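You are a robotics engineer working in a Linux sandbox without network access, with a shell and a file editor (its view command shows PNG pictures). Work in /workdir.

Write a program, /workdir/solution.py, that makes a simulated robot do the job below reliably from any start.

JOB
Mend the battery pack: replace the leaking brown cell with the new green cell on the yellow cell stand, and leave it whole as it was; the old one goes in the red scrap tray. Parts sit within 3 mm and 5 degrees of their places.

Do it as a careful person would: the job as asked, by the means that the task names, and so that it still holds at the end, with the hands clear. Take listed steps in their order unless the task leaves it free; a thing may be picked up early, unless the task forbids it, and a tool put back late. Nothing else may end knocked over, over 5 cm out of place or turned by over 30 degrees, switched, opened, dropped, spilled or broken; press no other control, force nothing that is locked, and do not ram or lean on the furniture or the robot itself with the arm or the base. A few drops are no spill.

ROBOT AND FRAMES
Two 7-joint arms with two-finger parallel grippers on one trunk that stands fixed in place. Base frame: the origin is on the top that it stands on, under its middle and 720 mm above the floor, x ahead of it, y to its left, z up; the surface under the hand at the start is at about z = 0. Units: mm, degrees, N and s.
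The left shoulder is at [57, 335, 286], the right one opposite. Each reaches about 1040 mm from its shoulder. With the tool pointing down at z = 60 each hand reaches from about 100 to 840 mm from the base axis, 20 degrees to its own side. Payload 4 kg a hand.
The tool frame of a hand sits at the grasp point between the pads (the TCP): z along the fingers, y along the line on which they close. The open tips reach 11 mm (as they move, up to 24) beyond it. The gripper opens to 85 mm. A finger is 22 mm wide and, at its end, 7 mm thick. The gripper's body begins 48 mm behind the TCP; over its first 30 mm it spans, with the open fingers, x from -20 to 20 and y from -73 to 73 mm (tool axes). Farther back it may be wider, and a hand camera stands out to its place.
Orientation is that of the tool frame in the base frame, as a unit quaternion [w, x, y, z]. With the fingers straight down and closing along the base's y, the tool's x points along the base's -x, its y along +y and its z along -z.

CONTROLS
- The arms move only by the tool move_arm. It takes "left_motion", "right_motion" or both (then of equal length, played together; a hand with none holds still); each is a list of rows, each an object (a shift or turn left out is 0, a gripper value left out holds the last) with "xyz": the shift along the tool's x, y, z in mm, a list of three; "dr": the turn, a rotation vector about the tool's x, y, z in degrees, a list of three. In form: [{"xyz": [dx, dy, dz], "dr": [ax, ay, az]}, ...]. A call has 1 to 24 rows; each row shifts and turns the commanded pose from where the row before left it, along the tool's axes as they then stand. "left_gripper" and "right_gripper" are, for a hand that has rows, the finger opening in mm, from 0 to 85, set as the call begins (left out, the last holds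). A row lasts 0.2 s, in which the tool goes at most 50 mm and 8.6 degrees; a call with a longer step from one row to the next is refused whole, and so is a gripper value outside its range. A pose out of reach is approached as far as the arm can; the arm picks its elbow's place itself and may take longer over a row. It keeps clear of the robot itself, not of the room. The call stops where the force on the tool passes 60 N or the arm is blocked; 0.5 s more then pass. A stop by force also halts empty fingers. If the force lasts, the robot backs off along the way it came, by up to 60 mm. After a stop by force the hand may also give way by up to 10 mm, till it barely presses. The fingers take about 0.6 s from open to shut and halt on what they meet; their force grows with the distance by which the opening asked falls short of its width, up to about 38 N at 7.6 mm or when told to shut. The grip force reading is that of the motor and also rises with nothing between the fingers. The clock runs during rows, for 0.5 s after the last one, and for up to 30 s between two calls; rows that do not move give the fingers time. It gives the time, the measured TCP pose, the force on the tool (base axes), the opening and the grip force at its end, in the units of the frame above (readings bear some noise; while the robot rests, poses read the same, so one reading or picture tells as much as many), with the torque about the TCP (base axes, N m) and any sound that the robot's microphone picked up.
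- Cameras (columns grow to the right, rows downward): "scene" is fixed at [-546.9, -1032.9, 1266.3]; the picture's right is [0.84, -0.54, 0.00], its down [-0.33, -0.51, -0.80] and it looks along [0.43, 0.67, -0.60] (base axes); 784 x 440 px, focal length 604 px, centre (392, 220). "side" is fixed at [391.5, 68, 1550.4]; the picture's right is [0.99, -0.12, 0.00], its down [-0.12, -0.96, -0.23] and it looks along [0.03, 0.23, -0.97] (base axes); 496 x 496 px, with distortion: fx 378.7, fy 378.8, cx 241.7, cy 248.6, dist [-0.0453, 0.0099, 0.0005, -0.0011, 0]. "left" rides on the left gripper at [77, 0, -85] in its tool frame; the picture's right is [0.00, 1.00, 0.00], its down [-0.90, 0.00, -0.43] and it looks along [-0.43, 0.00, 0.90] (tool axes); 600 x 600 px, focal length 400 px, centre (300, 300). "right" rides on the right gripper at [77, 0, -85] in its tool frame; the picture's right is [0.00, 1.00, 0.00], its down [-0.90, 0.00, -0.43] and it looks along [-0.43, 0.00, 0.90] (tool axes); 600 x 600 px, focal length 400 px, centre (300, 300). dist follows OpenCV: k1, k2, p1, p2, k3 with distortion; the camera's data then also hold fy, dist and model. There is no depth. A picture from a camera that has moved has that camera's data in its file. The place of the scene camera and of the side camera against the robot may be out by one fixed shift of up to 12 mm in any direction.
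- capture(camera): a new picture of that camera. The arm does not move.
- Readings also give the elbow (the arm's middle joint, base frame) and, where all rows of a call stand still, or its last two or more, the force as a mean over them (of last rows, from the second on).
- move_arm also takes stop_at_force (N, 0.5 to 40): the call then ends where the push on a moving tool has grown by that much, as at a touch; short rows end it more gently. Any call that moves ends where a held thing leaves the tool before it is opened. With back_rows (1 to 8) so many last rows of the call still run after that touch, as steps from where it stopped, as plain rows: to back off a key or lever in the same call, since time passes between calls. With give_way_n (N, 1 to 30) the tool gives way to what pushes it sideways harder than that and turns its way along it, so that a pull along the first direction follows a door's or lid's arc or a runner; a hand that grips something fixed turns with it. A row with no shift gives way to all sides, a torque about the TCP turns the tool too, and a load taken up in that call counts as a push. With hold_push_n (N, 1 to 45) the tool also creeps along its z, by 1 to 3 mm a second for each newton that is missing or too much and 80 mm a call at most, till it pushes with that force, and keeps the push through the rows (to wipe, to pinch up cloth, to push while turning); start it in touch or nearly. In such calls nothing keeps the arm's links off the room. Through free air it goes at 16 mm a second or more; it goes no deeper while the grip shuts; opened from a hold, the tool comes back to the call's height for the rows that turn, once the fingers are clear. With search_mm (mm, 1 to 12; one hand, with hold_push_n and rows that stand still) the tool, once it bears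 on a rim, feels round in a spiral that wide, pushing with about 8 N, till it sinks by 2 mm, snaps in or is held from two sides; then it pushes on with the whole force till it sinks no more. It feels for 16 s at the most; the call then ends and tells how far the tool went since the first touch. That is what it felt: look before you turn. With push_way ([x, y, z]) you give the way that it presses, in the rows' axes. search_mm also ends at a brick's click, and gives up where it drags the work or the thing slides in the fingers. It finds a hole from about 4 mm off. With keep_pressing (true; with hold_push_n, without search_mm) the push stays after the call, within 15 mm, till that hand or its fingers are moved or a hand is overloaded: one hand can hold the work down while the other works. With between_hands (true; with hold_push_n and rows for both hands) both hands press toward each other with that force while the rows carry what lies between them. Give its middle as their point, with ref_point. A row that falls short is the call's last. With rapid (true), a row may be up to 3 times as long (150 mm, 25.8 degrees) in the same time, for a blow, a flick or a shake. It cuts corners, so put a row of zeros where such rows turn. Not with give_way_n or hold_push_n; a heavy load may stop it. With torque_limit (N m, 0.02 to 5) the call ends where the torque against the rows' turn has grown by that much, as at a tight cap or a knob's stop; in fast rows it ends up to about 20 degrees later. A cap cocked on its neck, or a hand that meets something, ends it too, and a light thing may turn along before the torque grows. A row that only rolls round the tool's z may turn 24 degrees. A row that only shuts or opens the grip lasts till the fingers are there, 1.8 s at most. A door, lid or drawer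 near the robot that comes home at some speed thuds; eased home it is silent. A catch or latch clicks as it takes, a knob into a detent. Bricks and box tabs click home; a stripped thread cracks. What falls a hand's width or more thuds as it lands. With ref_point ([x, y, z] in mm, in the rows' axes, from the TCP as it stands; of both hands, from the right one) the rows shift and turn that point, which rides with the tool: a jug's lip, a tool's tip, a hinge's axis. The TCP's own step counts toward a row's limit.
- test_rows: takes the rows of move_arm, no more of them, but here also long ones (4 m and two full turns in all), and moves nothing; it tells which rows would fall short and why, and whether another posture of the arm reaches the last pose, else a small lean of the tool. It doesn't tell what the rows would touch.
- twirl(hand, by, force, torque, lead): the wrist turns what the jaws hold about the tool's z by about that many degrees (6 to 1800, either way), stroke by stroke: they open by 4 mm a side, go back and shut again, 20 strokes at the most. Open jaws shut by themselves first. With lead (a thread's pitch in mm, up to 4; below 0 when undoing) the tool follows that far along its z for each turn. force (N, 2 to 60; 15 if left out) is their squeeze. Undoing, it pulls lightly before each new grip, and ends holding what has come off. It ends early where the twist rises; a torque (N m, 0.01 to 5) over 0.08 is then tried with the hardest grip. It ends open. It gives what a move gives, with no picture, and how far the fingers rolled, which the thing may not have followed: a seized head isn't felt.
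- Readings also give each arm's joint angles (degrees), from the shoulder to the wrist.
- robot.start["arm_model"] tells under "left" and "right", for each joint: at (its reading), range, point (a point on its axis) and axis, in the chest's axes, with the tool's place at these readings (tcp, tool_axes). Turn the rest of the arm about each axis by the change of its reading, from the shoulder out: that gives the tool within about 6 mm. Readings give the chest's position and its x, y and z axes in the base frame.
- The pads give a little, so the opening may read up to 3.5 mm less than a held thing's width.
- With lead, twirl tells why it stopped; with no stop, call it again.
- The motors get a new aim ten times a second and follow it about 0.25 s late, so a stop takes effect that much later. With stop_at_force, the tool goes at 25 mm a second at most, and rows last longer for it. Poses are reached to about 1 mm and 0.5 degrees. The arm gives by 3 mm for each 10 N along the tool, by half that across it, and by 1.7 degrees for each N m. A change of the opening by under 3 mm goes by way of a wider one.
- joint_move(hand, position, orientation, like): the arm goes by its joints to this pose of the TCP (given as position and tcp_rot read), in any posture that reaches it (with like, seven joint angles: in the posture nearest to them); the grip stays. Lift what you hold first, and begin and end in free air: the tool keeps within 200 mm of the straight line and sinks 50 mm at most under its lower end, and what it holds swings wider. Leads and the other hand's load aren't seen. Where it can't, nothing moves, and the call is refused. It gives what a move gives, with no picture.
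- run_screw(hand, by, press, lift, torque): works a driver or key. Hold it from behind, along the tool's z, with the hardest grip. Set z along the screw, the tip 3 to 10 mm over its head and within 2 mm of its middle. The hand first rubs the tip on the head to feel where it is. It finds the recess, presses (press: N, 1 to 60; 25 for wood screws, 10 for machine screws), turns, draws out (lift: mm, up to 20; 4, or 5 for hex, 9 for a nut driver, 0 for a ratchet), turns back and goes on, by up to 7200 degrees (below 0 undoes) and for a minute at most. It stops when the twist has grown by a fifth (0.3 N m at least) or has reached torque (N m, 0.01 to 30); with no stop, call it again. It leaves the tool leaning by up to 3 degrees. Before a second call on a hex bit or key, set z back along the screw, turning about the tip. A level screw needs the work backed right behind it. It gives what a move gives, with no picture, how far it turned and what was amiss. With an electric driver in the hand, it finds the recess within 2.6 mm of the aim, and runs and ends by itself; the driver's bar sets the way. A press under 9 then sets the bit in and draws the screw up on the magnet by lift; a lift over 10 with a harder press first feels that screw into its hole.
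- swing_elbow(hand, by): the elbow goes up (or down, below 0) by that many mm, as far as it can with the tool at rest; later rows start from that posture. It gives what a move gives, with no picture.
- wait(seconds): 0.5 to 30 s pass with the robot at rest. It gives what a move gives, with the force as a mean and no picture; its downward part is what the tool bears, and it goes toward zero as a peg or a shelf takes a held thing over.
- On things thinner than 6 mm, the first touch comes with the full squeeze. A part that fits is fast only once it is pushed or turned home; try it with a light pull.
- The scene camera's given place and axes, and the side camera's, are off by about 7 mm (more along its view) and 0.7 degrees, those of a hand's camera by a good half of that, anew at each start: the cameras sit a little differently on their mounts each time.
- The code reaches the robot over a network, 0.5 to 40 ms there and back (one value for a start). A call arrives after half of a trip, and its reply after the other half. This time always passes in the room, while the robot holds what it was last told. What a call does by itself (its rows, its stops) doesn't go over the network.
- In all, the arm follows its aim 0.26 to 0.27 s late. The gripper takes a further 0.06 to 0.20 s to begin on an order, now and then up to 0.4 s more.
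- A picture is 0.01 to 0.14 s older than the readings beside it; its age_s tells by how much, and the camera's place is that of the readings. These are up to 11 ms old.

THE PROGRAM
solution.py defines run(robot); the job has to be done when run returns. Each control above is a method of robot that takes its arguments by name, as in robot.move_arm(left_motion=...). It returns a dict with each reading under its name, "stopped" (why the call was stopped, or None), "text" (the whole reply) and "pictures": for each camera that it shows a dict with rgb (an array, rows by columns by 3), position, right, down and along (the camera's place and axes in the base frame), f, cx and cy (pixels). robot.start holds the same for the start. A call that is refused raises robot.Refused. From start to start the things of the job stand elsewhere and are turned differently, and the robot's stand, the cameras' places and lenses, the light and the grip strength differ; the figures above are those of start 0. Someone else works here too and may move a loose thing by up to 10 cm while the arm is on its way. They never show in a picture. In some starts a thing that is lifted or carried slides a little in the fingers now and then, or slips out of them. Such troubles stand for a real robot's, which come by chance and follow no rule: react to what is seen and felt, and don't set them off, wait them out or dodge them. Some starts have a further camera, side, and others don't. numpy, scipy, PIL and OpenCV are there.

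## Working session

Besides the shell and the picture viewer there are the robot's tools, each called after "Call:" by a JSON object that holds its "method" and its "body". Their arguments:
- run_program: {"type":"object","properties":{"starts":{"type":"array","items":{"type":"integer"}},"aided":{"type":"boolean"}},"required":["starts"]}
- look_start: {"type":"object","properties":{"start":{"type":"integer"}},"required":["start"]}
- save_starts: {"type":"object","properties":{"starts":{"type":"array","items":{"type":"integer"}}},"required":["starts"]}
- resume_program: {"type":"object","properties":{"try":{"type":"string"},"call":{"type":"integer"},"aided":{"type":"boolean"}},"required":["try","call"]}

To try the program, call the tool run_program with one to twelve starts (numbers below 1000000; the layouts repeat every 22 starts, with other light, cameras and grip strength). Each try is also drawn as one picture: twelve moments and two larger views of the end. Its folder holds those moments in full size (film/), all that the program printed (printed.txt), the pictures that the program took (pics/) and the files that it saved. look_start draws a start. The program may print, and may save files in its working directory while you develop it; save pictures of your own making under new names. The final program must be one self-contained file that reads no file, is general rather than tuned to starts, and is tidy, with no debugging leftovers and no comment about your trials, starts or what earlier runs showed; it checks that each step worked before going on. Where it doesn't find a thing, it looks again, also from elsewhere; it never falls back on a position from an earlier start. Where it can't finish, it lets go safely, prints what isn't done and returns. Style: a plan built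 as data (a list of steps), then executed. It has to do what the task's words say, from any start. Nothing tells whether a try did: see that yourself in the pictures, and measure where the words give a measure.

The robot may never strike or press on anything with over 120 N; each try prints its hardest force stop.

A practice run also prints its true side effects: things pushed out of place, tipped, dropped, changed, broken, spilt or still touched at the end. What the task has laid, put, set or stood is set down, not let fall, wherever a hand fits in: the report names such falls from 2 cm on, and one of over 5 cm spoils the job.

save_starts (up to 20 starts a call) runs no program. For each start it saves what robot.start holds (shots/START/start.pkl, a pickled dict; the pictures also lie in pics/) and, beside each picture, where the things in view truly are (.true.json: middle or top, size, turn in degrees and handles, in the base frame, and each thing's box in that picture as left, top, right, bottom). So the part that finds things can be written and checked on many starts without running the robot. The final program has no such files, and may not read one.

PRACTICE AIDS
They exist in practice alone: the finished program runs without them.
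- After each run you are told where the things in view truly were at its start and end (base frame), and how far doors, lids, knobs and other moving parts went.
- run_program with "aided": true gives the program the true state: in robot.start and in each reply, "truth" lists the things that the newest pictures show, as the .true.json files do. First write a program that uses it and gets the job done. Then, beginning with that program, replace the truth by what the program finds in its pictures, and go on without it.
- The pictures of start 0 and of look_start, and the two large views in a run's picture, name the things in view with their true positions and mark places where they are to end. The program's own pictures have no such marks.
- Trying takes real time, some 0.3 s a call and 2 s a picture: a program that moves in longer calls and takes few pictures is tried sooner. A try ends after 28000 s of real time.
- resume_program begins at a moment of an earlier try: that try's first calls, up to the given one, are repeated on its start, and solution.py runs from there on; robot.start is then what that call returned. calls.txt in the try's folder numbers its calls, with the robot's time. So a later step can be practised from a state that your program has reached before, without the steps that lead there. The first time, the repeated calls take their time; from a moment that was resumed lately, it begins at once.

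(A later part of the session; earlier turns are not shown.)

View /workdir/dev/m0.png

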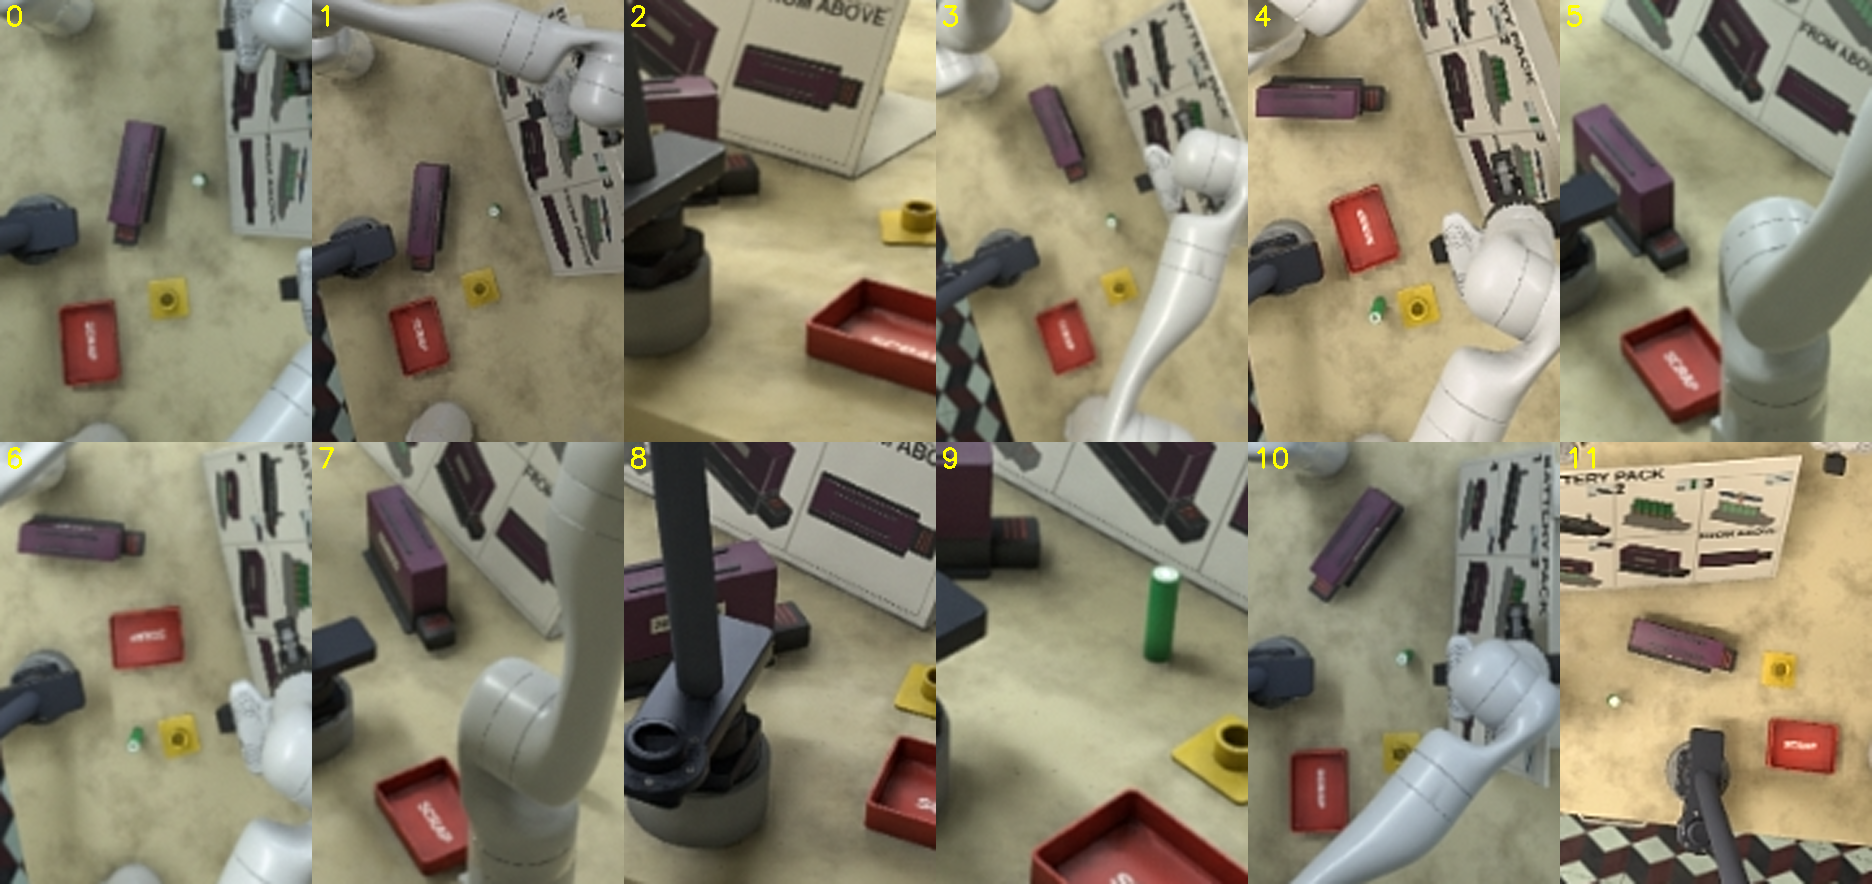

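View /workdir/dev/m1.png

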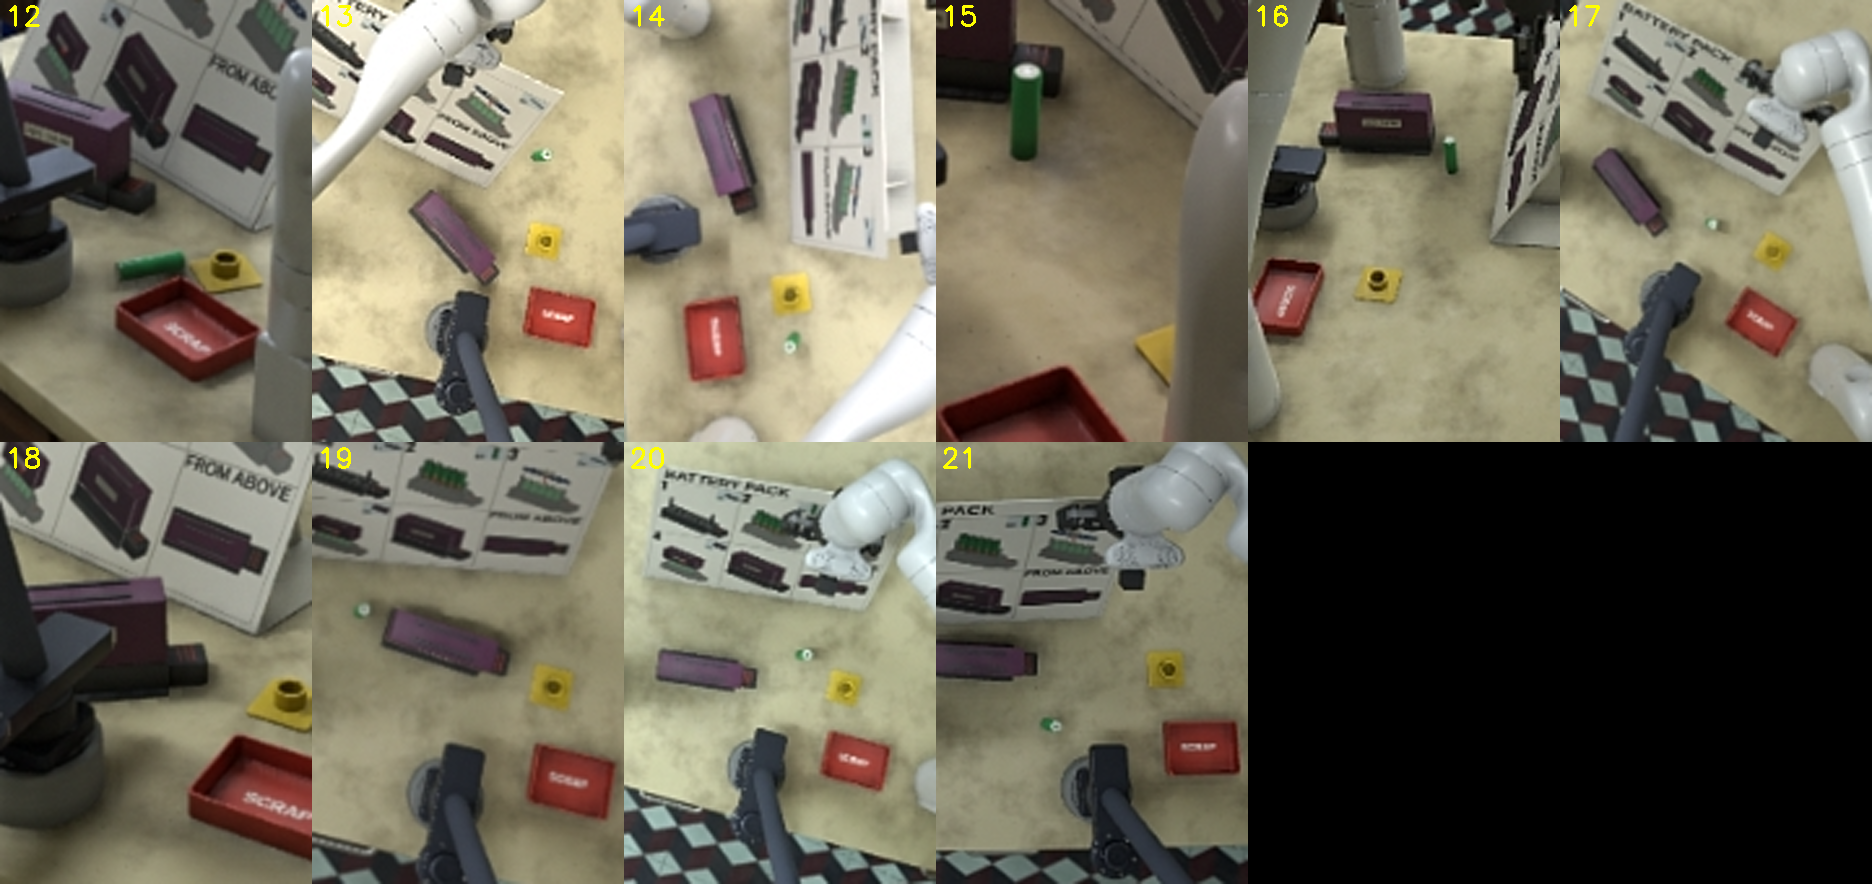

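```bash
cd /workdir; cat > dev/lib0.py <<'E'
import numpy as np, cv2, pickle, time
from scipy.spatial.transform import Rotation as Rot
np.set_printoptions(precision=2, suppress=True, linewidth=200)

def quat_R(q): return Rot.from_quat([q[1],q[2],q[3],q[0]]).as_matrix()
def R_quat(R):
    q=Rot.from_matrix(R).as_quat(); return [float(q[3]),float(q[0]),float(q[1]),float(q[2])]
def Rz(a): return Rot.from_euler('z',a,degrees=True).as_matrix()
def Ry(a): return Rot.from_euler('y',a,degrees=True).as_matrix()
def Rx(a): return Rot.from_euler('x',a,degrees=True).as_matrix()
DOWN=np.diag([-1.,1.,-1.])
def down(yaw=0,pitch=0,roll=0): return Rz(yaw)@DOWN@Ry(pitch)@Rx(roll)
CAM=np.array([77.,0,-85])
class Bot:
    def __init__(s,robot):
        s.r=robot; s.last=robot.start; s.n=0
    def pose(s,h): return np.array(s.last[h+'_position'],float),quat_R(s.last[h+'_tcp_rot'])
    def rows(s,h,p,R,step=40,rstep=8,n=None):
        p0,R0=s.pose(h)
        if R is None: R=R0
        rv=Rot.from_matrix(R0.T@R).as_rotvec()
        d=np.array(p,float)-p0
        if n is None: n=max(1,int(np.ceil(max(np.linalg.norm(d)/step,np.degrees(np.linalg.norm(rv))/rstep))))
        out=[]
        for i in range(n):
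            Ri=R0@Rot.from_rotvec(rv*i/n).as_matrix()
            out.append({'xyz':(Ri.T@d/n).tolist(),'dr':np.degrees(rv/n).tolist()})
        return out
    def go(s,h,p,R=None,grip=None,step=40,rstep=8,quiet=False,**kw):
        rows=s.rows(h,p,R,step,rstep)
        while rows:
            a={h+'_motion':rows[:24]}; rows=rows[24:]
            if grip is not None: a[h+'_gripper']=grip
            s.last=s.r.move_arm(**a,**kw)
            if s.last['stopped']: break
        if not quiet: s.say(h,p,R)
        return s.last
    def say(s,h,p=None,R=None):
        p1,R1=s.pose(h); L=s.last
        print(f"t={L['time']:.1f}",h,p1,'err',None if p is None else p1-p, None if R is None else np.degrees(Rot.from_matrix(R1@R.T).as_rotvec()),'F',L[h+'_ft_force'],'T',L[h+'_ft_torque'],'gap',L[h+'_finger_gap'],L[h+'_finger_force'],'J',L[h+'_joint angles'],'stop',L['stopped'],{k:v for k,v in L.items() if 'sound' in k})
    def grip(s,h,g):
        s.last=s.r.move_arm(**{h+'_motion':[{'xyz':[0,0,0]}],h+'_gripper':g}); s.say(h)
    def shot(s,cam,name=None):
        r=s.r.capture(camera=cam); p=r['pictures'][cam]
        name=name or f'{s.n:02d}'; s.n+=1
        pickle.dump(dict(p,truth=r.get('truth'),state={k:v for k,v in s.last.items() if k not in('pictures','truth','arm_model')}),open(f'shot_{name}.pkl','wb'))
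        return p
    def look(s,h,target,dist,yaw,pitch=0):
        R=down(yaw,pitch); al=R@np.array([-0.43,0,0.903])
        c=np.array(target,float)-al*dist
        return c-R@CAM,R
def truth(r):
    t=r['truth']
    if isinstance(t,dict): t=t.get('things',t)
    return t
E
cat > dev/e1.py <<'E'
def run(robot):
    b=Bot(robot)
    print(robot.start['truth'])
    b.go('left',[350,400,400],down(0))
    print(b.last['text']); print(b.last.keys(), list(b.last['pictures']))
    b.go('right',[330,-87,360],down(0))
    b.go('right',[200,50,330],down(0)); b.shot('right')
    b.go('right',[200,100,300],down(0,-30)); b.shot('right')
    print(b.last['text'])
    b.go('right',[200,50,300],down(0,25)); b.shot('right')
    b.go('right',[150,48,250],down(74,0)); b.shot('right')
    b.go('right',[150,48,130],down(74,0)); b.shot('right')
    b.go('right',[150,-40,130],down(74,0)); b.shot('right')
    b.go('right',[240,-20,130],down(74,0)); b.shot('right')
    b.go('right',[180,-125,130],down(74,0)); b.shot('right')
    b.shot('scene'); b.shot('side')
E
cat dev/lib0.py dev/e1.py > solution.py
```

```text
(no output)
```

Call:
{"method": "run_program", "body": {"starts": [0], "aided": true}}

```text
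start 0: the program ran to its end; ended at 18 s after 20 calls; force stops 0; side effects: none; picture: runs/003_start0/film.png
truly, at the start (base frame, mm): battery pack case middle [150.0, 48.0, 39.0], turned -106.0 degrees; green cell middle [248.0, 41.0, 33.0], turned -26.0 degrees; pack cover middle [155.0, 65.0, 61.0], turned -106.0 degrees; red scrap tray top [60.0, -170.0, 3.0], turned -90.0 degrees; leaflet middle [393.0, 160.0, 133.0], turned -93.0 degrees; yellow cell stand middle [180.0, -125.0, 10.0], turned -90.0 degrees
truly, at the end (base frame, mm): battery pack case middle [150.0, 48.0, 39.0], turned -106.0 degrees; green cell middle [248.0, 41.0, 33.0], turned -26.0 degrees; pack cover middle [155.0, 65.0, 61.0], turned -106.0 degrees; red scrap tray top [60.0, -170.0, 3.0], turned -90.0 degrees; yellow cell stand middle [180.0, -125.0, 10.0], turned -90.0 degrees; red scrap tray middle [60.0, -170.0, 12.0], turned -90.0 degrees; blackened fuse middle [150.0, -400.0, 3.0], turned 100.0 degrees; leaflet middle [393.0, 160.0, 133.0], turned -93.0 degrees; spares drawer middle [56.0, 120.0, -164.0], slid to 0.0 (shut 0.0, open 280.0); dusting brush middle [148.0, -515.0, 4.0], turned 10.0 degrees; tool drawer middle [56.0, -440.0, -164.0], slid to 0.0 (shut 0.0, open 280.0)
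truly, parts that move: spares drawer slides from 0 (shut) to 280 (open) mm: 0 at the start, 0 to 0 on the way, 0 at the end; tool drawer slides from 0 (shut) to 280 (open) mm: 0 at the start, 0 to 0 on the way, 0 at the end
position', 'chest axes', 'truth', 'pictures']) []
t=3.4 right [325.7 -88.1 359.3] err [-4.3 -1.1 -0.7] [ 0.   -0.11  0.  ] F [1.0, 0.2, 0.6] T [-0.01, 0.0, -0.01] gap 84.9 0.0 J [15.5, 8.2, -31.1, 89.3, 4.3, 83.6, 133.2] stop None {}
t=5.7 right [199.9  51.7 330.3] err [-0.1  1.7  0.3] [0. 0. 0.] F [-0.9, 0.3, 0.6] T [0.01, 0.0, -0.04] gap 84.9 0.1 J [41.0, 17.3, -39.2, 85.8, 10.9, 80.8, 99.4] stop None {}
t=7.2 right [203.6 100.1 299.7] err [ 3.6  0.1 -0.3] [ 0.14  0.09 -0.08] F [-0.2, -0.2, -0.2] T [0.02, -0.04, -0.01] gap 84.9 0.1 J [67.5, 22.7, -33.9, 91.6, 42.8, 79.2, 67.9] stop None {}
time: 7.2
left_position: [351.0, 400.1, 400.1]
left_tcp_rot: [-0.001, 0.001, 1.0, 0.0]
left_ft_force: [0.0, 0.4, -0.1]
left_ft_torque: [-0.06, 0.02, -0.01]
left_finger_gap: 85.1
left_finger_force: 0.1
left_joint angles: [-91.3, 19.0, -102.0, 89.9, 18.6, 94.1, 170.1]
left_elbow: [43.7, 460.1, 686.0]
right_position: [203.6, 100.1, 299.7]
right_tcp_rot: [0.258, 0.001, 0.966, 0.001]
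right_ft_force: [-0.2, -0.2, -0.2]
right_ft_torque: [0.02, -0.04, -0.01]
right_finger_gap: 84.9
right_finger_force: 0.1
right_joint angles: [67.5, 22.7, -33.9, 91.6, 42.8, 79.2, 67.9]
right_elbow: [126.4, -186.6, 673.4]
right joints allow a turn about the tool's z of: [260.0, -120.0]
chest position: [-0.1, -0.0, 285.7]
chest axes: [[1.0, 0.0, 0.0], [0.0, 1.0, 0.0], [0.0, 0.0, 1.0]]
t=9.9 right [200.8  48.5 300.8] err [ 0.8 -1.5  0.8] [-0.2  -0.18  0.16] F [-0.4, -0.6, -1.0] T [0.02, 0.02, -0.02] gap 84.9 0.1 J [28.1, 28.9, -42.2, 82.6, -3.9, 85.0, 112.7] stop None {}
t=12.5 right [150.   47.9 250.8] err [ 0.  -0.1  0.8] [-0.09 -0.07  0.15] F [0.4, 0.3, 0.1] T [0.05, -0.06, 0.02] gap 84.9 0.0 J [34.5, 24.7, -59.2, 99.3, 22.6, 69.2, 154.4] stop None {}
t=14.0 right [146.8  49.1 132.6] err [-3.2  1.1  2.6] [ 0.27  0.21 -0.26] F [-0.7, 0.3, -0.2] T [0.0, 0.05, -0.03] gap 84.9 0.1 J [42.1, 33.8, -50.1, 111.2, 33.2, 50.4, 144.4] stop None {}
t=15.2 right [152.1 -43.3 128.6] err [ 2.1 -3.3 -1.4] [-0.18 -0.14  0.31] F [-0.2, 0.0, 0.6] T [0.04, 0.04, 0.01] gap 84.9 0.0 J [30.2, 25.7, -54.9, 126.4, 31.8, 42.8, 147.7] stop None {}
t=16.5 right [241.  -17.2 128.4] err [ 1.   2.8 -1.6] [-0.07  0.09 -0.1 ] F [-1.7, -1.1, 0.7] T [0.06, -0.05, 0.01] gap 84.9 0.0 J [22.7, 32.1, -52.0, 116.2, 34.1, 48.1, 159.5] stop None {}
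t=17.9 right [ 180.6 -125.3  128. ] err [ 0.6 -0.3 -2. ] [ 0.16 -0.02 -0.26] F [0.6, -0.6, 0.6] T [-0.02, 0.03, 0.01] gap 84.9 0.0 J [6.2, 20.7, -65.2, 136.7, 31.2, 38.4, 158.6] stop None {}
```

```bash
cd /workdir; ls runs/003_start0 runs/003_start0/*/; cat runs/003_start0/calls.txt | head -30; head -c 3000 runs/003_start0/printed.txt
```

```text
runs/003_start0:
calls.txt
film
film.png
pics
printed.txt
shot_00.pkl
shot_01.pkl
shot_02.pkl
shot_03.pkl
shot_04.pkl
shot_05.pkl
shot_06.pkl
shot_07.pkl
shot_08.pkl
shot_09.pkl
solution.py

runs/003_start0/film/:
00_0s.png
01_0s.png
02_6s.png
03_6s.png
04_12s.png
05_12s.png
06_18s.png
07_18s.png
08_18s.png
09_18s.png
10_18s.png
11_18s.png

runs/003_start0/pics/:
000_left.json
000_left.png
000_right.json
000_right.png
000_scene.json
000_scene.png
000_side.json
000_side.png
005_right.json
005_right.png
007_right.json
007_right.png
009_right.json
009_right.png
012_right.json
012_right.png
014_right.json
014_right.png
016_right.json
016_right.png
018_right.json
018_right.png
021_right.json
021_right.png
022_scene.json
022_scene.png
023_side.json
023_side.png
1 1.9 s move_arm
2 3.4 s move_arm
3 5.7 s move_arm
4 5.7 s capture
5 7.2 s move_arm
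6 7.2 s capture
7 9.9 s move_arm
8 9.9 s capture
9 12.5 s move_arm
10 12.5 s capture
11 14.0 s move_arm
12 14.0 s capture
13 15.2 s move_arm
14 15.2 s capture
15 16.5 s move_arm
16 16.5 s capture
17 17.9 s move_arm
18 17.9 s capture
19 17.9 s capture
20 17.9 s capture
[{'name': 'battery pack case', 'centre': [150.0, 48.0, 39.0], 'size': [181.0, 58.0, 78.0], 'yaw': -106.0, 'tilt': 0, 'foot_top_z': [0.0, 78.0]}, {'name': 'green cell', 'centre': [248.0, 41.0, 33.0], 'size': [18.0, 18.0, 65.0], 'yaw': -26.0, 'tilt': 0, 'foot_top_z': [0.0, 65.0]}, {'name': 'pack cover', 'centre': [155.0, 65.0, 61.0], 'size': [146.0, 42.0, 62.0], 'yaw': -106.0, 'tilt': 0, 'foot_top_z': [30.0, 92.0]}, {'name': 'red scrap tray', 'top': [60.0, -170.0, 3.0], 'size': [100.0, 70.0], 'yaw': -90.0}, {'name': 'leaflet', 'centre': [393.0, 160.0, 133.0], 'size': [420.0, 193.0, 265.0], 'yaw': -93.0, 'tilt': 0, 'foot_top_z': [0.0, 265.0]}, {'name': 'yellow cell stand', 'centre': [180.0, -125.0, 10.0], 'size': [56.0, 56.0, 20.0], 'yaw': -90.0, 'tilt': 0, 'foot_top_z': [0.0, 20.0]}]
t=1.9 left [350.4 399.8 400.4] err [ 0.4 -0.2  0.4] [-0.23 -0.11 -0.11] F [0.5, 0.4, -0.2] T [0.0, 0.02, 0.01] gap 85.1 0.0 J [-92.1, 19.1, -102.7, 90.0, 18.5, 94.0, 170.1] stop None {}
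time: 1.9
left_position: [350.4, 399.8, 400.4]
left_tcp_rot: [0.001, 0.001, 1.0, -0.002]
left_ft_force: [0.5, 0.4, -0.2]
left_ft_torque: [0.0, 0.02, 0.01]
left_finger_gap: 85.1
left_finger_force: 0.0
left_joint angles: [-92.1, 19.1, -102.7, 90.0, 18.5, 94.0, 170.1]
left_elbow: [44.9, 460.7, 682.4]
right_position: [451.5, -87.1, 276.8]
right_tcp_rot: [0.0, 0.0, 1.0, 0.0]
right_ft_force: [0.3, 0.7, -0.1]
right_ft_torque: [-0.01, -0.01, 0.03]
right_finger_gap: 84.9
right_finger_force: 0.1
right_joint angles: [14.2, 24.7, -26.6, 83.4, 11.2, 74.5, 138.4]
right_elbow: [231.0, -294.5, 666.9]
left joints allow a turn about the tool's z of: [40.0, -360.0]
chest position: [-0.1, -0.0, 285.7]
chest axes: [[1.0, 0.0001, 0.0], [-0.0001, 1.0, 0.0], [0.0, 0.0, 1.0]]
dict_keys(['stopped', 'text', 'time', 'left_position', 'left_tcp_rot', 'left_ft_force', 'left_ft_torque', 'left_finger_gap', 'left_finger_force', 'left_joint angles', 'left_elbow', 'right_position', 'right_tcp_rot', 'right_ft_force', 'right_ft_torque', 'right_finger_gap', 'right_finger_force', 'right_joint angles', 'right_elbow', "left joints allow a turn about the tool's z of", 'chest position', 'chest axes', 'truth', 'pictures']) []
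t=3.4 right [325.7 -88.1 359.3] err [-4.3 -1.1 -0.7] [ 0.   -0.11  0.  ] F [1.0, 0.2, 0.6] T [-0.01, 0.0, -0.01] gap 84.9 0.0 J [15.5, 8.2, -31.1, 89.3, 4.3, 83.6, 133.2] stop None {}
t=5.7 right [199.9  51.7 330.3] err [-0.1  1.7  0.3] [0. 0. 0.] F [-0.9, 0.3, 0.6] T [0.01, 0.0, -0.04] gap 84.9 0.1 J [41.0, 17.3, -39.2, 85.8, 10.9, 80.8, 99.4] stop None {}
t=7.2 right [203.6 100.1 299.7] err [ 3.6  0.1 -0.3] [ 0.14  0.09 -0.08] F [-0.2, -0.2, -0.2] T [0.02, -0.04, -0.01] gap 84.9 0.1 J [67.5, 22.7, -33.9, 91.6, 42.8, 79.2, 67.9] stop None {}
time: 7.2
left_position: [351.0, 400.1, 400.1]
left_tcp_rot: [-0.001, 0.001, 1.0, 0.0]
left_ft_force: [0.0, 0.4, -0.1]
left_ft_torque: [-0.06, 0.02, -0.01]
left_finger_gap: 85.1
left_finger_force: 0.1
left_joint angles: [-91.3, 19.0, -102.0, 89.9, 18.6, 94.1, 170.1]
left
```

```bash
cd /workdir; cat > dev/mont.py <<'E'
import sys,numpy as np,cv2
from PIL import Image
out=sys.argv[1]; cols=int(sys.argv[2]); sc=float(sys.argv[3]); fs=sys.argv[4:]
ims=[]
for f in fs:
    im=np.array(Image.open(f).convert('RGB'))
    im=cv2.resize(im,None,fx=sc,fy=sc,interpolation=cv2.INTER_AREA if sc<1 else cv2.INTER_CUBIC)
    cv2.putText(im,f.split('/')[-1][:-4],(4,16),0,0.5,(255,255,0),1); ims.append(im)
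H=max(i.shape[0] for i in ims);W=max(i.shape[1] for i in ims)
ims=[np.pad(i,((0,H-i.shape[0]),(0,W-i.shape[1]),(0,0))) for i in ims]
while len(ims)%cols: ims.append(np.zeros_like(ims[0]))
Image.fromarray(np.vstack([np.hstack(ims[i:i+cols]) for i in range(0,len(ims),cols)])).save(out)
E
P=runs/003_start0/pics; python3 dev/mont.py dev/m.png 3 1 $P/005_right.png $P/007_right.png $P/012_right.png $P/014_right.png $P/016_right.png $P/018_right.png
```

```text
(no output)
```

View /workdir/dev/m.png

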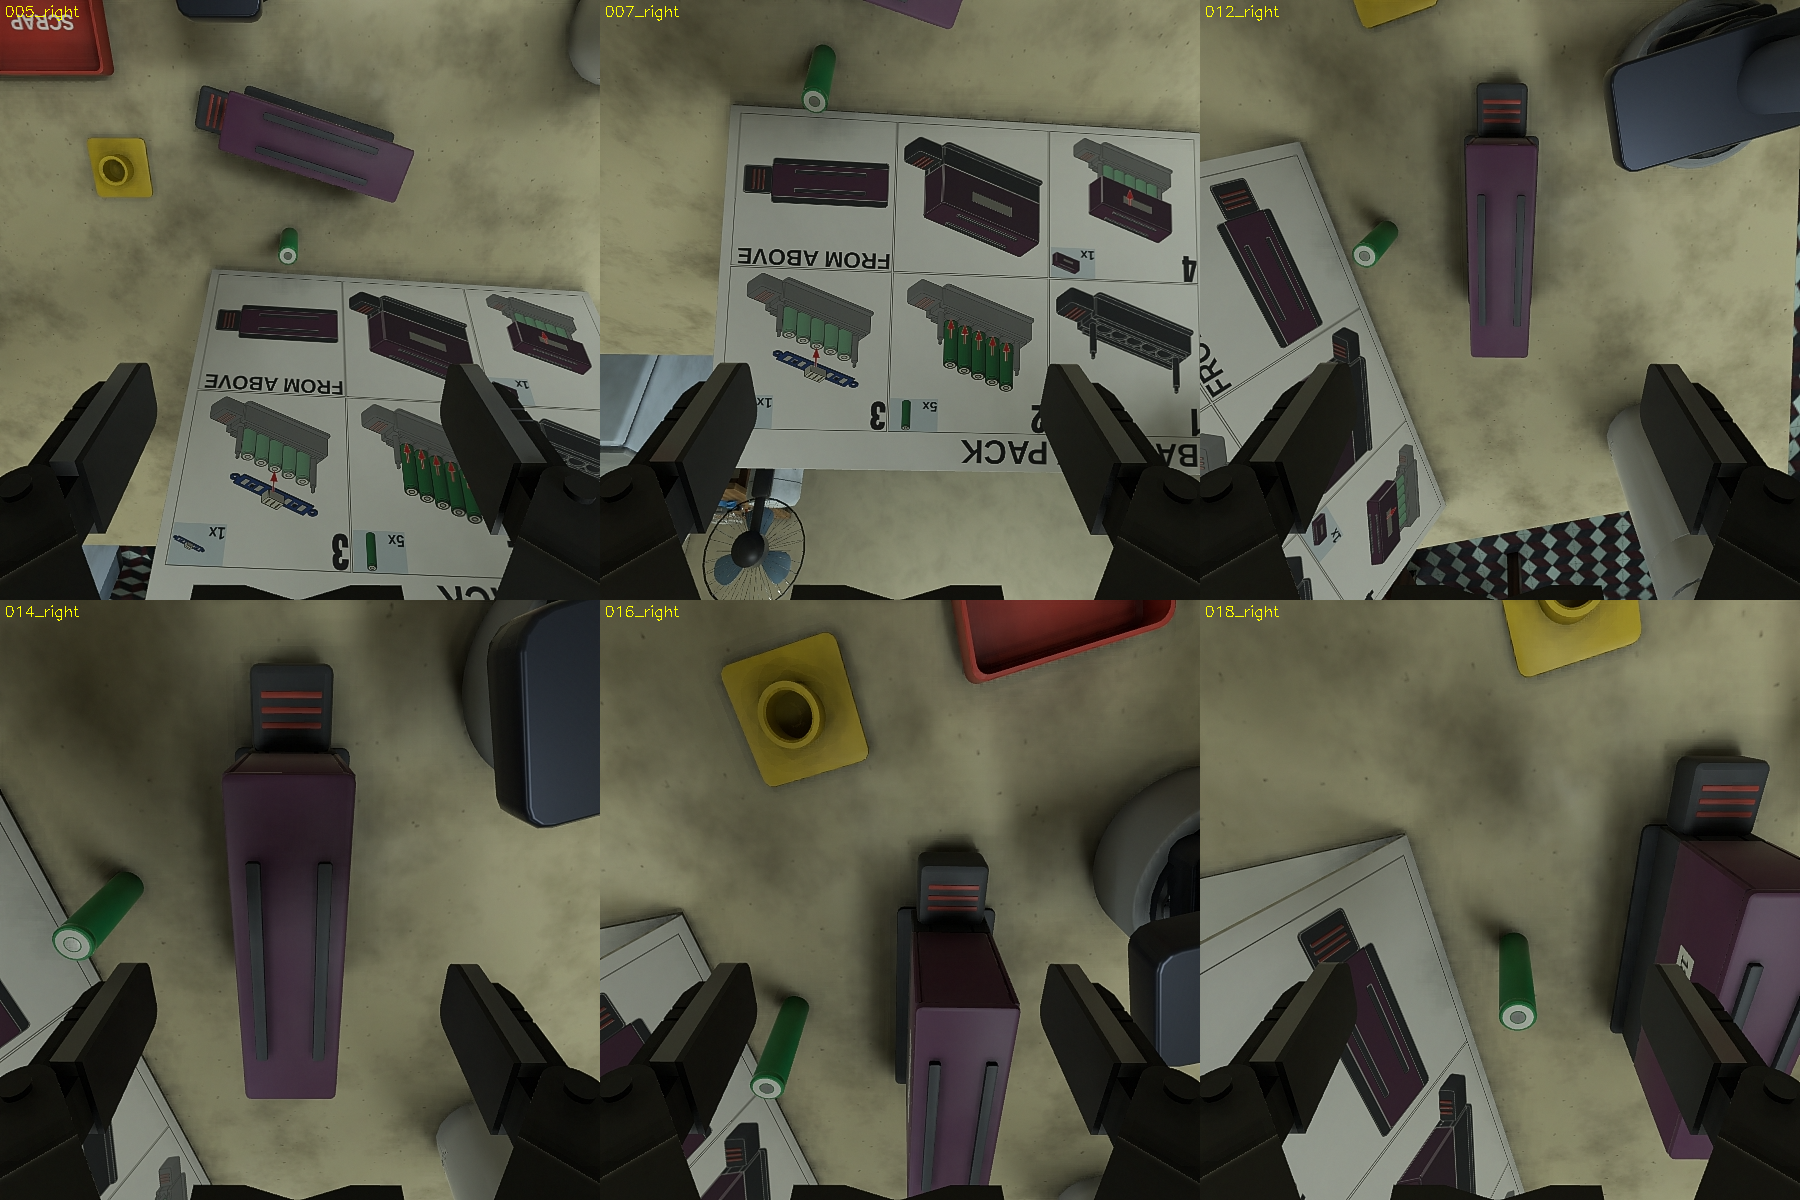

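```bash
cd /workdir; cat > dev/e2.py <<'E'
def run(robot):
    b=Bot(robot)
    b.go('left',[350,450,400],down(0))
    b.go('right',[330,-87,360],down(0))
    b.go('right',[230,50,330],down(0))
    for y,z in ((160,0),(20,0),(280,0)):
        p,R=b.look('right',[392,y,185],210,0,-25)
        print(p)
        p[2]=max(p[2],0)
        b.go('right',p,R); b.shot('right')
    b.go('right',[200,65,250],down(0))
    b.go('right',[155,65,200],down(74))
    b.go('right',[155,65,120],down(74),grip=70)
    b.go('right',[155,65,70],down(74),stop_at_force=10); b.shot('right')
    b.grip('right',0)
    print(b.last['text'])
    for i in range(8):
        p,R=b.pose('right')
        b.last=robot.move_arm(right_motion=[{'xyz':[0,0,-2]},{'xyz':[0,0,0]},{'xyz':[0,0,0]}]); b.say('right'); print(b.last['text'].split('\n')[-1])
    b.shot('side'); b.shot('scene'); b.shot('right')
    b.go('right',[155,65,170],down(74)); b.shot('side'); b.shot('scene'); b.shot('right')
E
cat dev/lib0.py dev/e2.py > solution.py
```

```text
(no output)
```

Call:
{"method": "run_program", "body": {"starts": [0], "aided": true}}

```text
start 0: the program ran to its end; ended at 30 s after 30 calls; force stops 0; side effects: bp cover is still touched; picture: runs/004_start0/film.png
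truly, at the start (base frame, mm): battery pack case middle [150.0, 48.0, 39.0], turned -106.0 degrees; green cell middle [248.0, 41.0, 33.0], turned -26.0 degrees; pack cover middle [155.0, 65.0, 61.0], turned -106.0 degrees; red scrap tray top [60.0, -170.0, 3.0], turned -90.0 degrees; leaflet middle [393.0, 160.0, 133.0], turned -93.0 degrees; yellow cell stand middle [180.0, -125.0, 10.0], turned -90.0 degrees
truly, at the end (base frame, mm): battery pack case middle [148.0, 47.0, 141.0], turned -106.0 degrees; green cell middle [248.0, 41.0, 33.0], turned -26.0 degrees; pack cover middle [153.0, 64.0, 163.0], turned -106.0 degrees; red scrap tray top [60.0, -170.0, 3.0], turned -90.0 degrees; yellow cell stand middle [180.0, -125.0, 10.0], turned -90.0 degrees; leaflet middle [393.0, 160.0, 133.0], turned -93.0 degrees; red scrap tray middle [60.0, -170.0, 12.0], turned -90.0 degrees; spares drawer middle [56.0, 120.0, -164.0], slid to 0.0 (shut 0.0, open 280.0)
truly, parts that move: spares drawer slides from 0 (shut) to 280 (open) mm: 0 at the start, 0 to 0 on the way, 0 at the end
 [157.0, 63.5, 68.5]
right_tcp_rot: [0.0, -0.601, 0.799, 0.001]
right_ft_force: [0.1, -0.3, 0.1]
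right_mean force: [-0.25, 0.23, 0.12]
right_ft_torque: [-0.03, 0.01, 0.01]
right_finger_gap: 42.0
right_finger_force: 38.0
right_joint angles: [45.5, 42.5, -45.6, 111.8, 43.5, 44.4, 137.3]
right_elbow: [260.0, -134.0, 595.0]
right joints allow a turn about the tool's z of: [360.0, -60.0]
chest position: [-0.1, -0.0, 285.7]
chest axes: [[1.0, 0.0, 0.0], [0.0, 1.0, 0.0], [0.0, 0.0, 1.0]]
t=21.0 right [156.9  63.6  69.4] err None None F [0.5, 0.9, -4.4] T [0.04, -0.02, 0.03] gap 42.0 38.0 J [45.4, 42.4, -45.7, 111.8, 43.4, 44.5, 137.4] stop None {}
chest axes: [[1.0, 0.0, 0.0], [0.0, 1.0, 0.0], [0.0, 0.0, 1.0]]
t=22.1 right [157.1  63.4  72.3] err None None F [-0.3, -0.1, -3.9] T [0.03, -0.01, -0.03] gap 42.0 37.4 J [45.2, 42.1, -46.1, 111.7, 43.0, 44.9, 137.7] stop None {}
chest axes: [[1.0, 0.0, 0.0], [0.0, 1.0, 0.0], [0.0, 0.0, 1.0]]
t=23.3 right [157.1  63.   75.4] err None None F [-0.3, 0.7, -3.4] T [0.02, -0.01, -0.01] gap 42.0 37.5 J [44.9, 41.8, -46.5, 111.6, 42.7, 45.3, 138.0] stop None {}
chest axes: [[1.0, 0.0, 0.0], [0.0, 1.0, 0.0], [0.0, 0.0, 1.0]]
t=24.4 right [155.4  62.3  78.1] err None None F [0.0, -0.4, -4.8] T [0.02, 0.0, 0.0] gap 42.0 37.5 J [44.8, 41.5, -46.8, 111.7, 42.3, 45.5, 138.0] stop None {}
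chest axes: [[1.0, 0.0, 0.0], [0.0, 1.0, 0.0], [0.0, 0.0, 1.0]]
t=25.6 right [155.3  62.3  79.5] err None None F [0.2, 0.3, -3.9] T [0.01, 0.02, -0.01] gap 42.0 37.7 J [44.7, 41.3, -47.0, 111.7, 42.2, 45.7, 138.1] stop None {}
chest axes: [[1.0, 0.0, 0.0], [0.0, 1.0, 0.0], [0.0, 0.0, 1.0]]
t=26.7 right [156.3  61.4  81.3] err None None F [-0.4, -1.3, -4.7] T [-0.01, -0.01, -0.02] gap 42.0 37.7 J [44.4, 41.1, -47.2, 111.6, 42.0, 46.0, 138.4] stop None {}
chest axes: [[1.0, 0.0, 0.0], [0.0, 1.0, 0.0], [0.0, 0.0, 1.0]]
t=27.8 right [156.2  61.5  83.1] err None None F [-0.1, 0.5, -4.6] T [0.02, 0.01, 0.01] gap 42.0 37.6 J [44.3, 41.0, -47.4, 111.6, 41.8, 46.2, 138.6] stop None {}
chest axes: [[1.0, 0.0, 0.0], [0.0, 1.0, 0.0], [0.0, 0.0, 1.0]]
t=29.0 right [156.   62.2  86. ] err None None F [0.0, -0.2, -4.8] T [0.03, 0.02, -0.01] gap 42.0 37.8 J [44.2, 40.8, -47.7, 111.3, 41.4, 46.6, 138.8] stop None {}
chest axes: [[1.0, 0.0, 0.0], [0.0, 1.0, 0.0], [0.0, 0.0, 1.0]]
t=30.2 right [152.9  63.5 170.8] err [-2.1 -1.5  0.8] [ 0.09  0.07 -0.1 ] F [0.0, -0.3, -3.4] T [0.0, -0.01, 0.02] gap 42.0 37.1 J [38.8, 33.6, -56.2, 105.1, 32.4, 58.9, 145.8] stop None {}
```

```bash
cd /workdir; ls runs/004_start0/pics/*.png; python3 - <<'E'
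import pickle,numpy as np,cv2
from PIL import Image
ims=[pickle.load(open(f'runs/004_start0/shot_0{i}.pkl','rb'))['rgb'][::-1,::-1] for i in (2,0,1)]
Image.fromarray(np.hstack([cv2.resize(i[150:],None,fx=1.1,fy=1.1,interpolation=cv2.INTER_CUBIC) for i in ims])).save('dev/m.png')
E
```

```text
runs/004_start0/pics/000_left.png
runs/004_start0/pics/000_right.png
runs/004_start0/pics/000_scene.png
runs/004_start0/pics/000_side.png
runs/004_start0/pics/006_right.png
runs/004_start0/pics/008_right.png
runs/004_start0/pics/011_right.png
runs/004_start0/pics/017_right.png
runs/004_start0/pics/029_side.png
runs/004_start0/pics/030_scene.png
runs/004_start0/pics/031_right.png
runs/004_start0/pics/033_side.png
runs/004_start0/pics/034_scene.png
runs/004_start0/pics/035_right.png
```

View /workdir/dev/m.png

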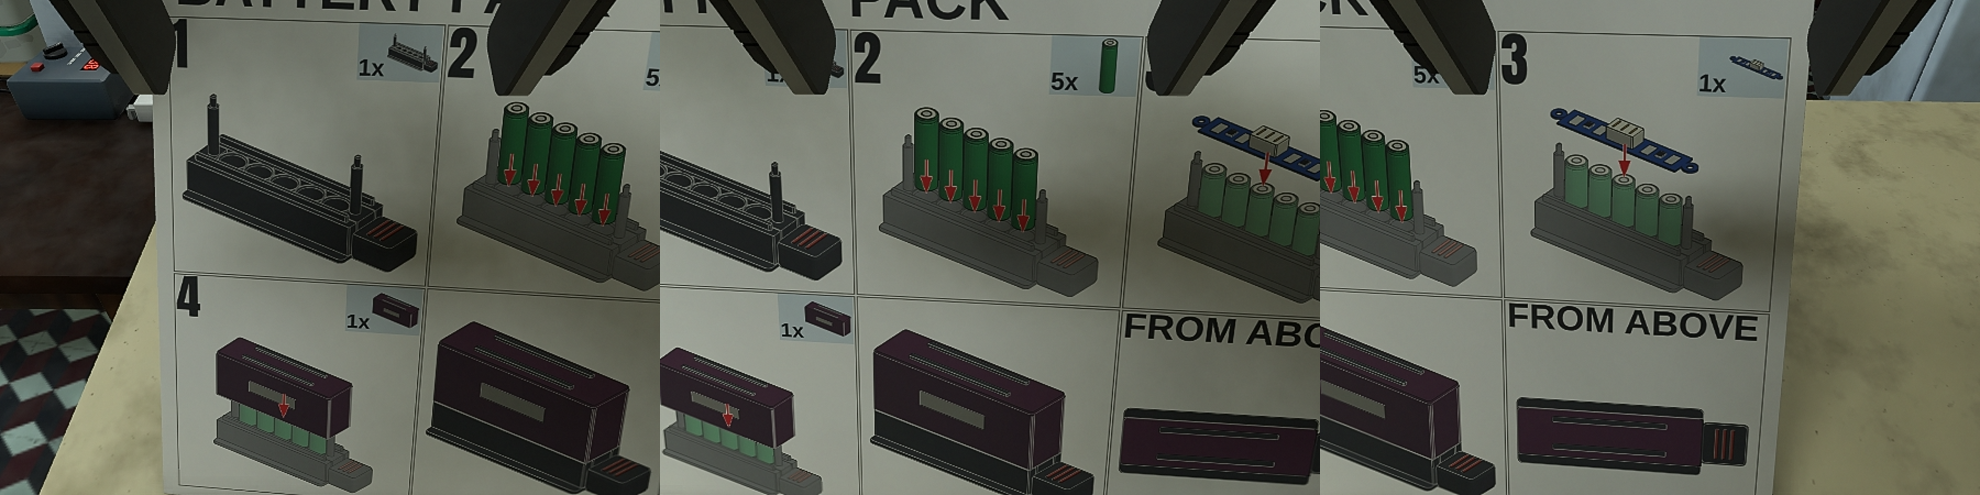

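View /workdir/runs/004_start0/film.png

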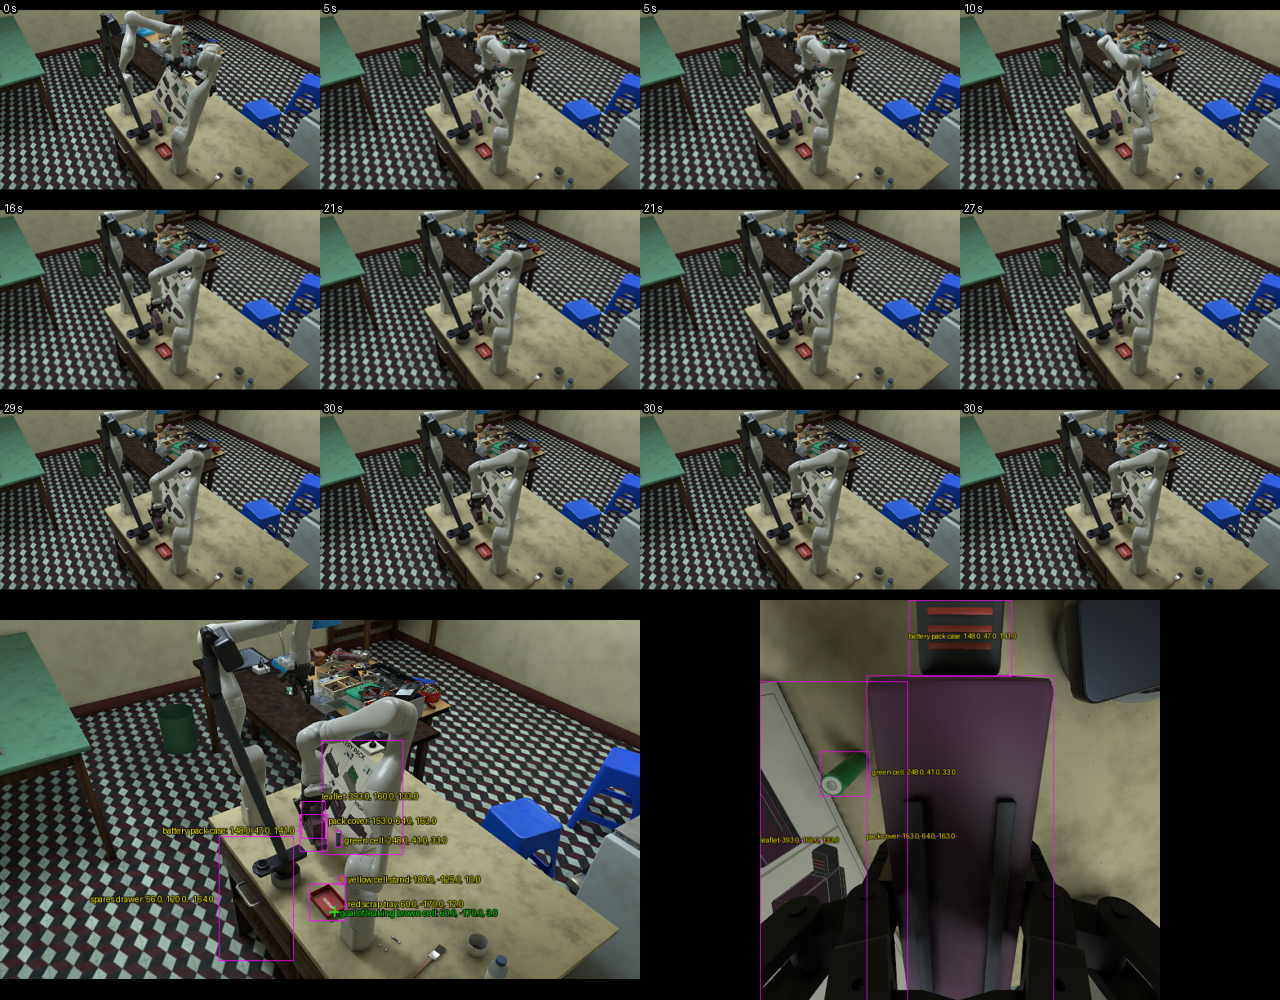

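```bash
cd /workdir; cat >> dev/lib0.py <<'E'
def find(r,name):
    for t in truth(r):
        if t['name']==name and 'centre' in t: return t
def txt(r):
    skip=('time','left_','right_','chest','left joints','right joints')
    return ' | '.join(l for l in r['text'].split('\n') if not l.startswith(skip))
def nudge(b,h,d,still=2,**kw):
    p,R=b.pose(h)
    b.last=b.r.move_arm(**{h+'_motion':[{'xyz':(R.T@np.array(d,float)).tolist()}]+[{'xyz':[0,0,0]}]*still},**kw)
    L=b.last
    print(f"t={L['time']:.1f}",'L',L['left_position'],L.get('left_mean force',L['left_ft_force']),L['left_ft_torque'],L['left_finger_gap'],'R',L['right_position'],L.get('right_mean force',L['right_ft_force']),L['right_ft_torque'],L['right_finger_gap'],txt(L))
E
cat > dev/e3.py <<'E'
def run(robot):
    b=Bot(robot)
    c=find(robot.start,'pack cover'); C=np.array(c['centre']); C[2]=0; a=c['yaw']; u=Rz(a)@[1,0,0]; Z=np.array([0,0,1.])
    b.go('left',[400,560,380],down(0))
    b.go('right',[330,-50,380],down(0))
    b.go('right',[200,-50,300],down(0))
    N=C+u*95
    R=down(a+180,-28)
    b.go('right',N+u*40+Z*160,down(a+180),grip=55)
    b.go('right',N+Z*20-R[:,2]*80,R); b.shot('right')
    b.go('right',N+Z*20,R,stop_at_force=8); b.shot('right')
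    b.grip('right',0)
    b.go('left',[200,250,380],down(-40))
    b.go('left',C+Z*200,down(a),grip=65); b.shot('left')
    b.go('left',C+Z*75,down(a),stop_at_force=8); b.shot('left')
    b.grip('left',0)
    b.shot('side'); b.shot('scene')
    for i in range(14):
        nudge(b,'left',[0,0,2])
    b.shot('right')
    b.go('left',C+Z*170,down(a)); b.shot('side'); b.shot('scene'); b.shot('right'); b.shot('left')
E
cat dev/lib0.py dev/e3.py > solution.py
```

```text
(no output)
```

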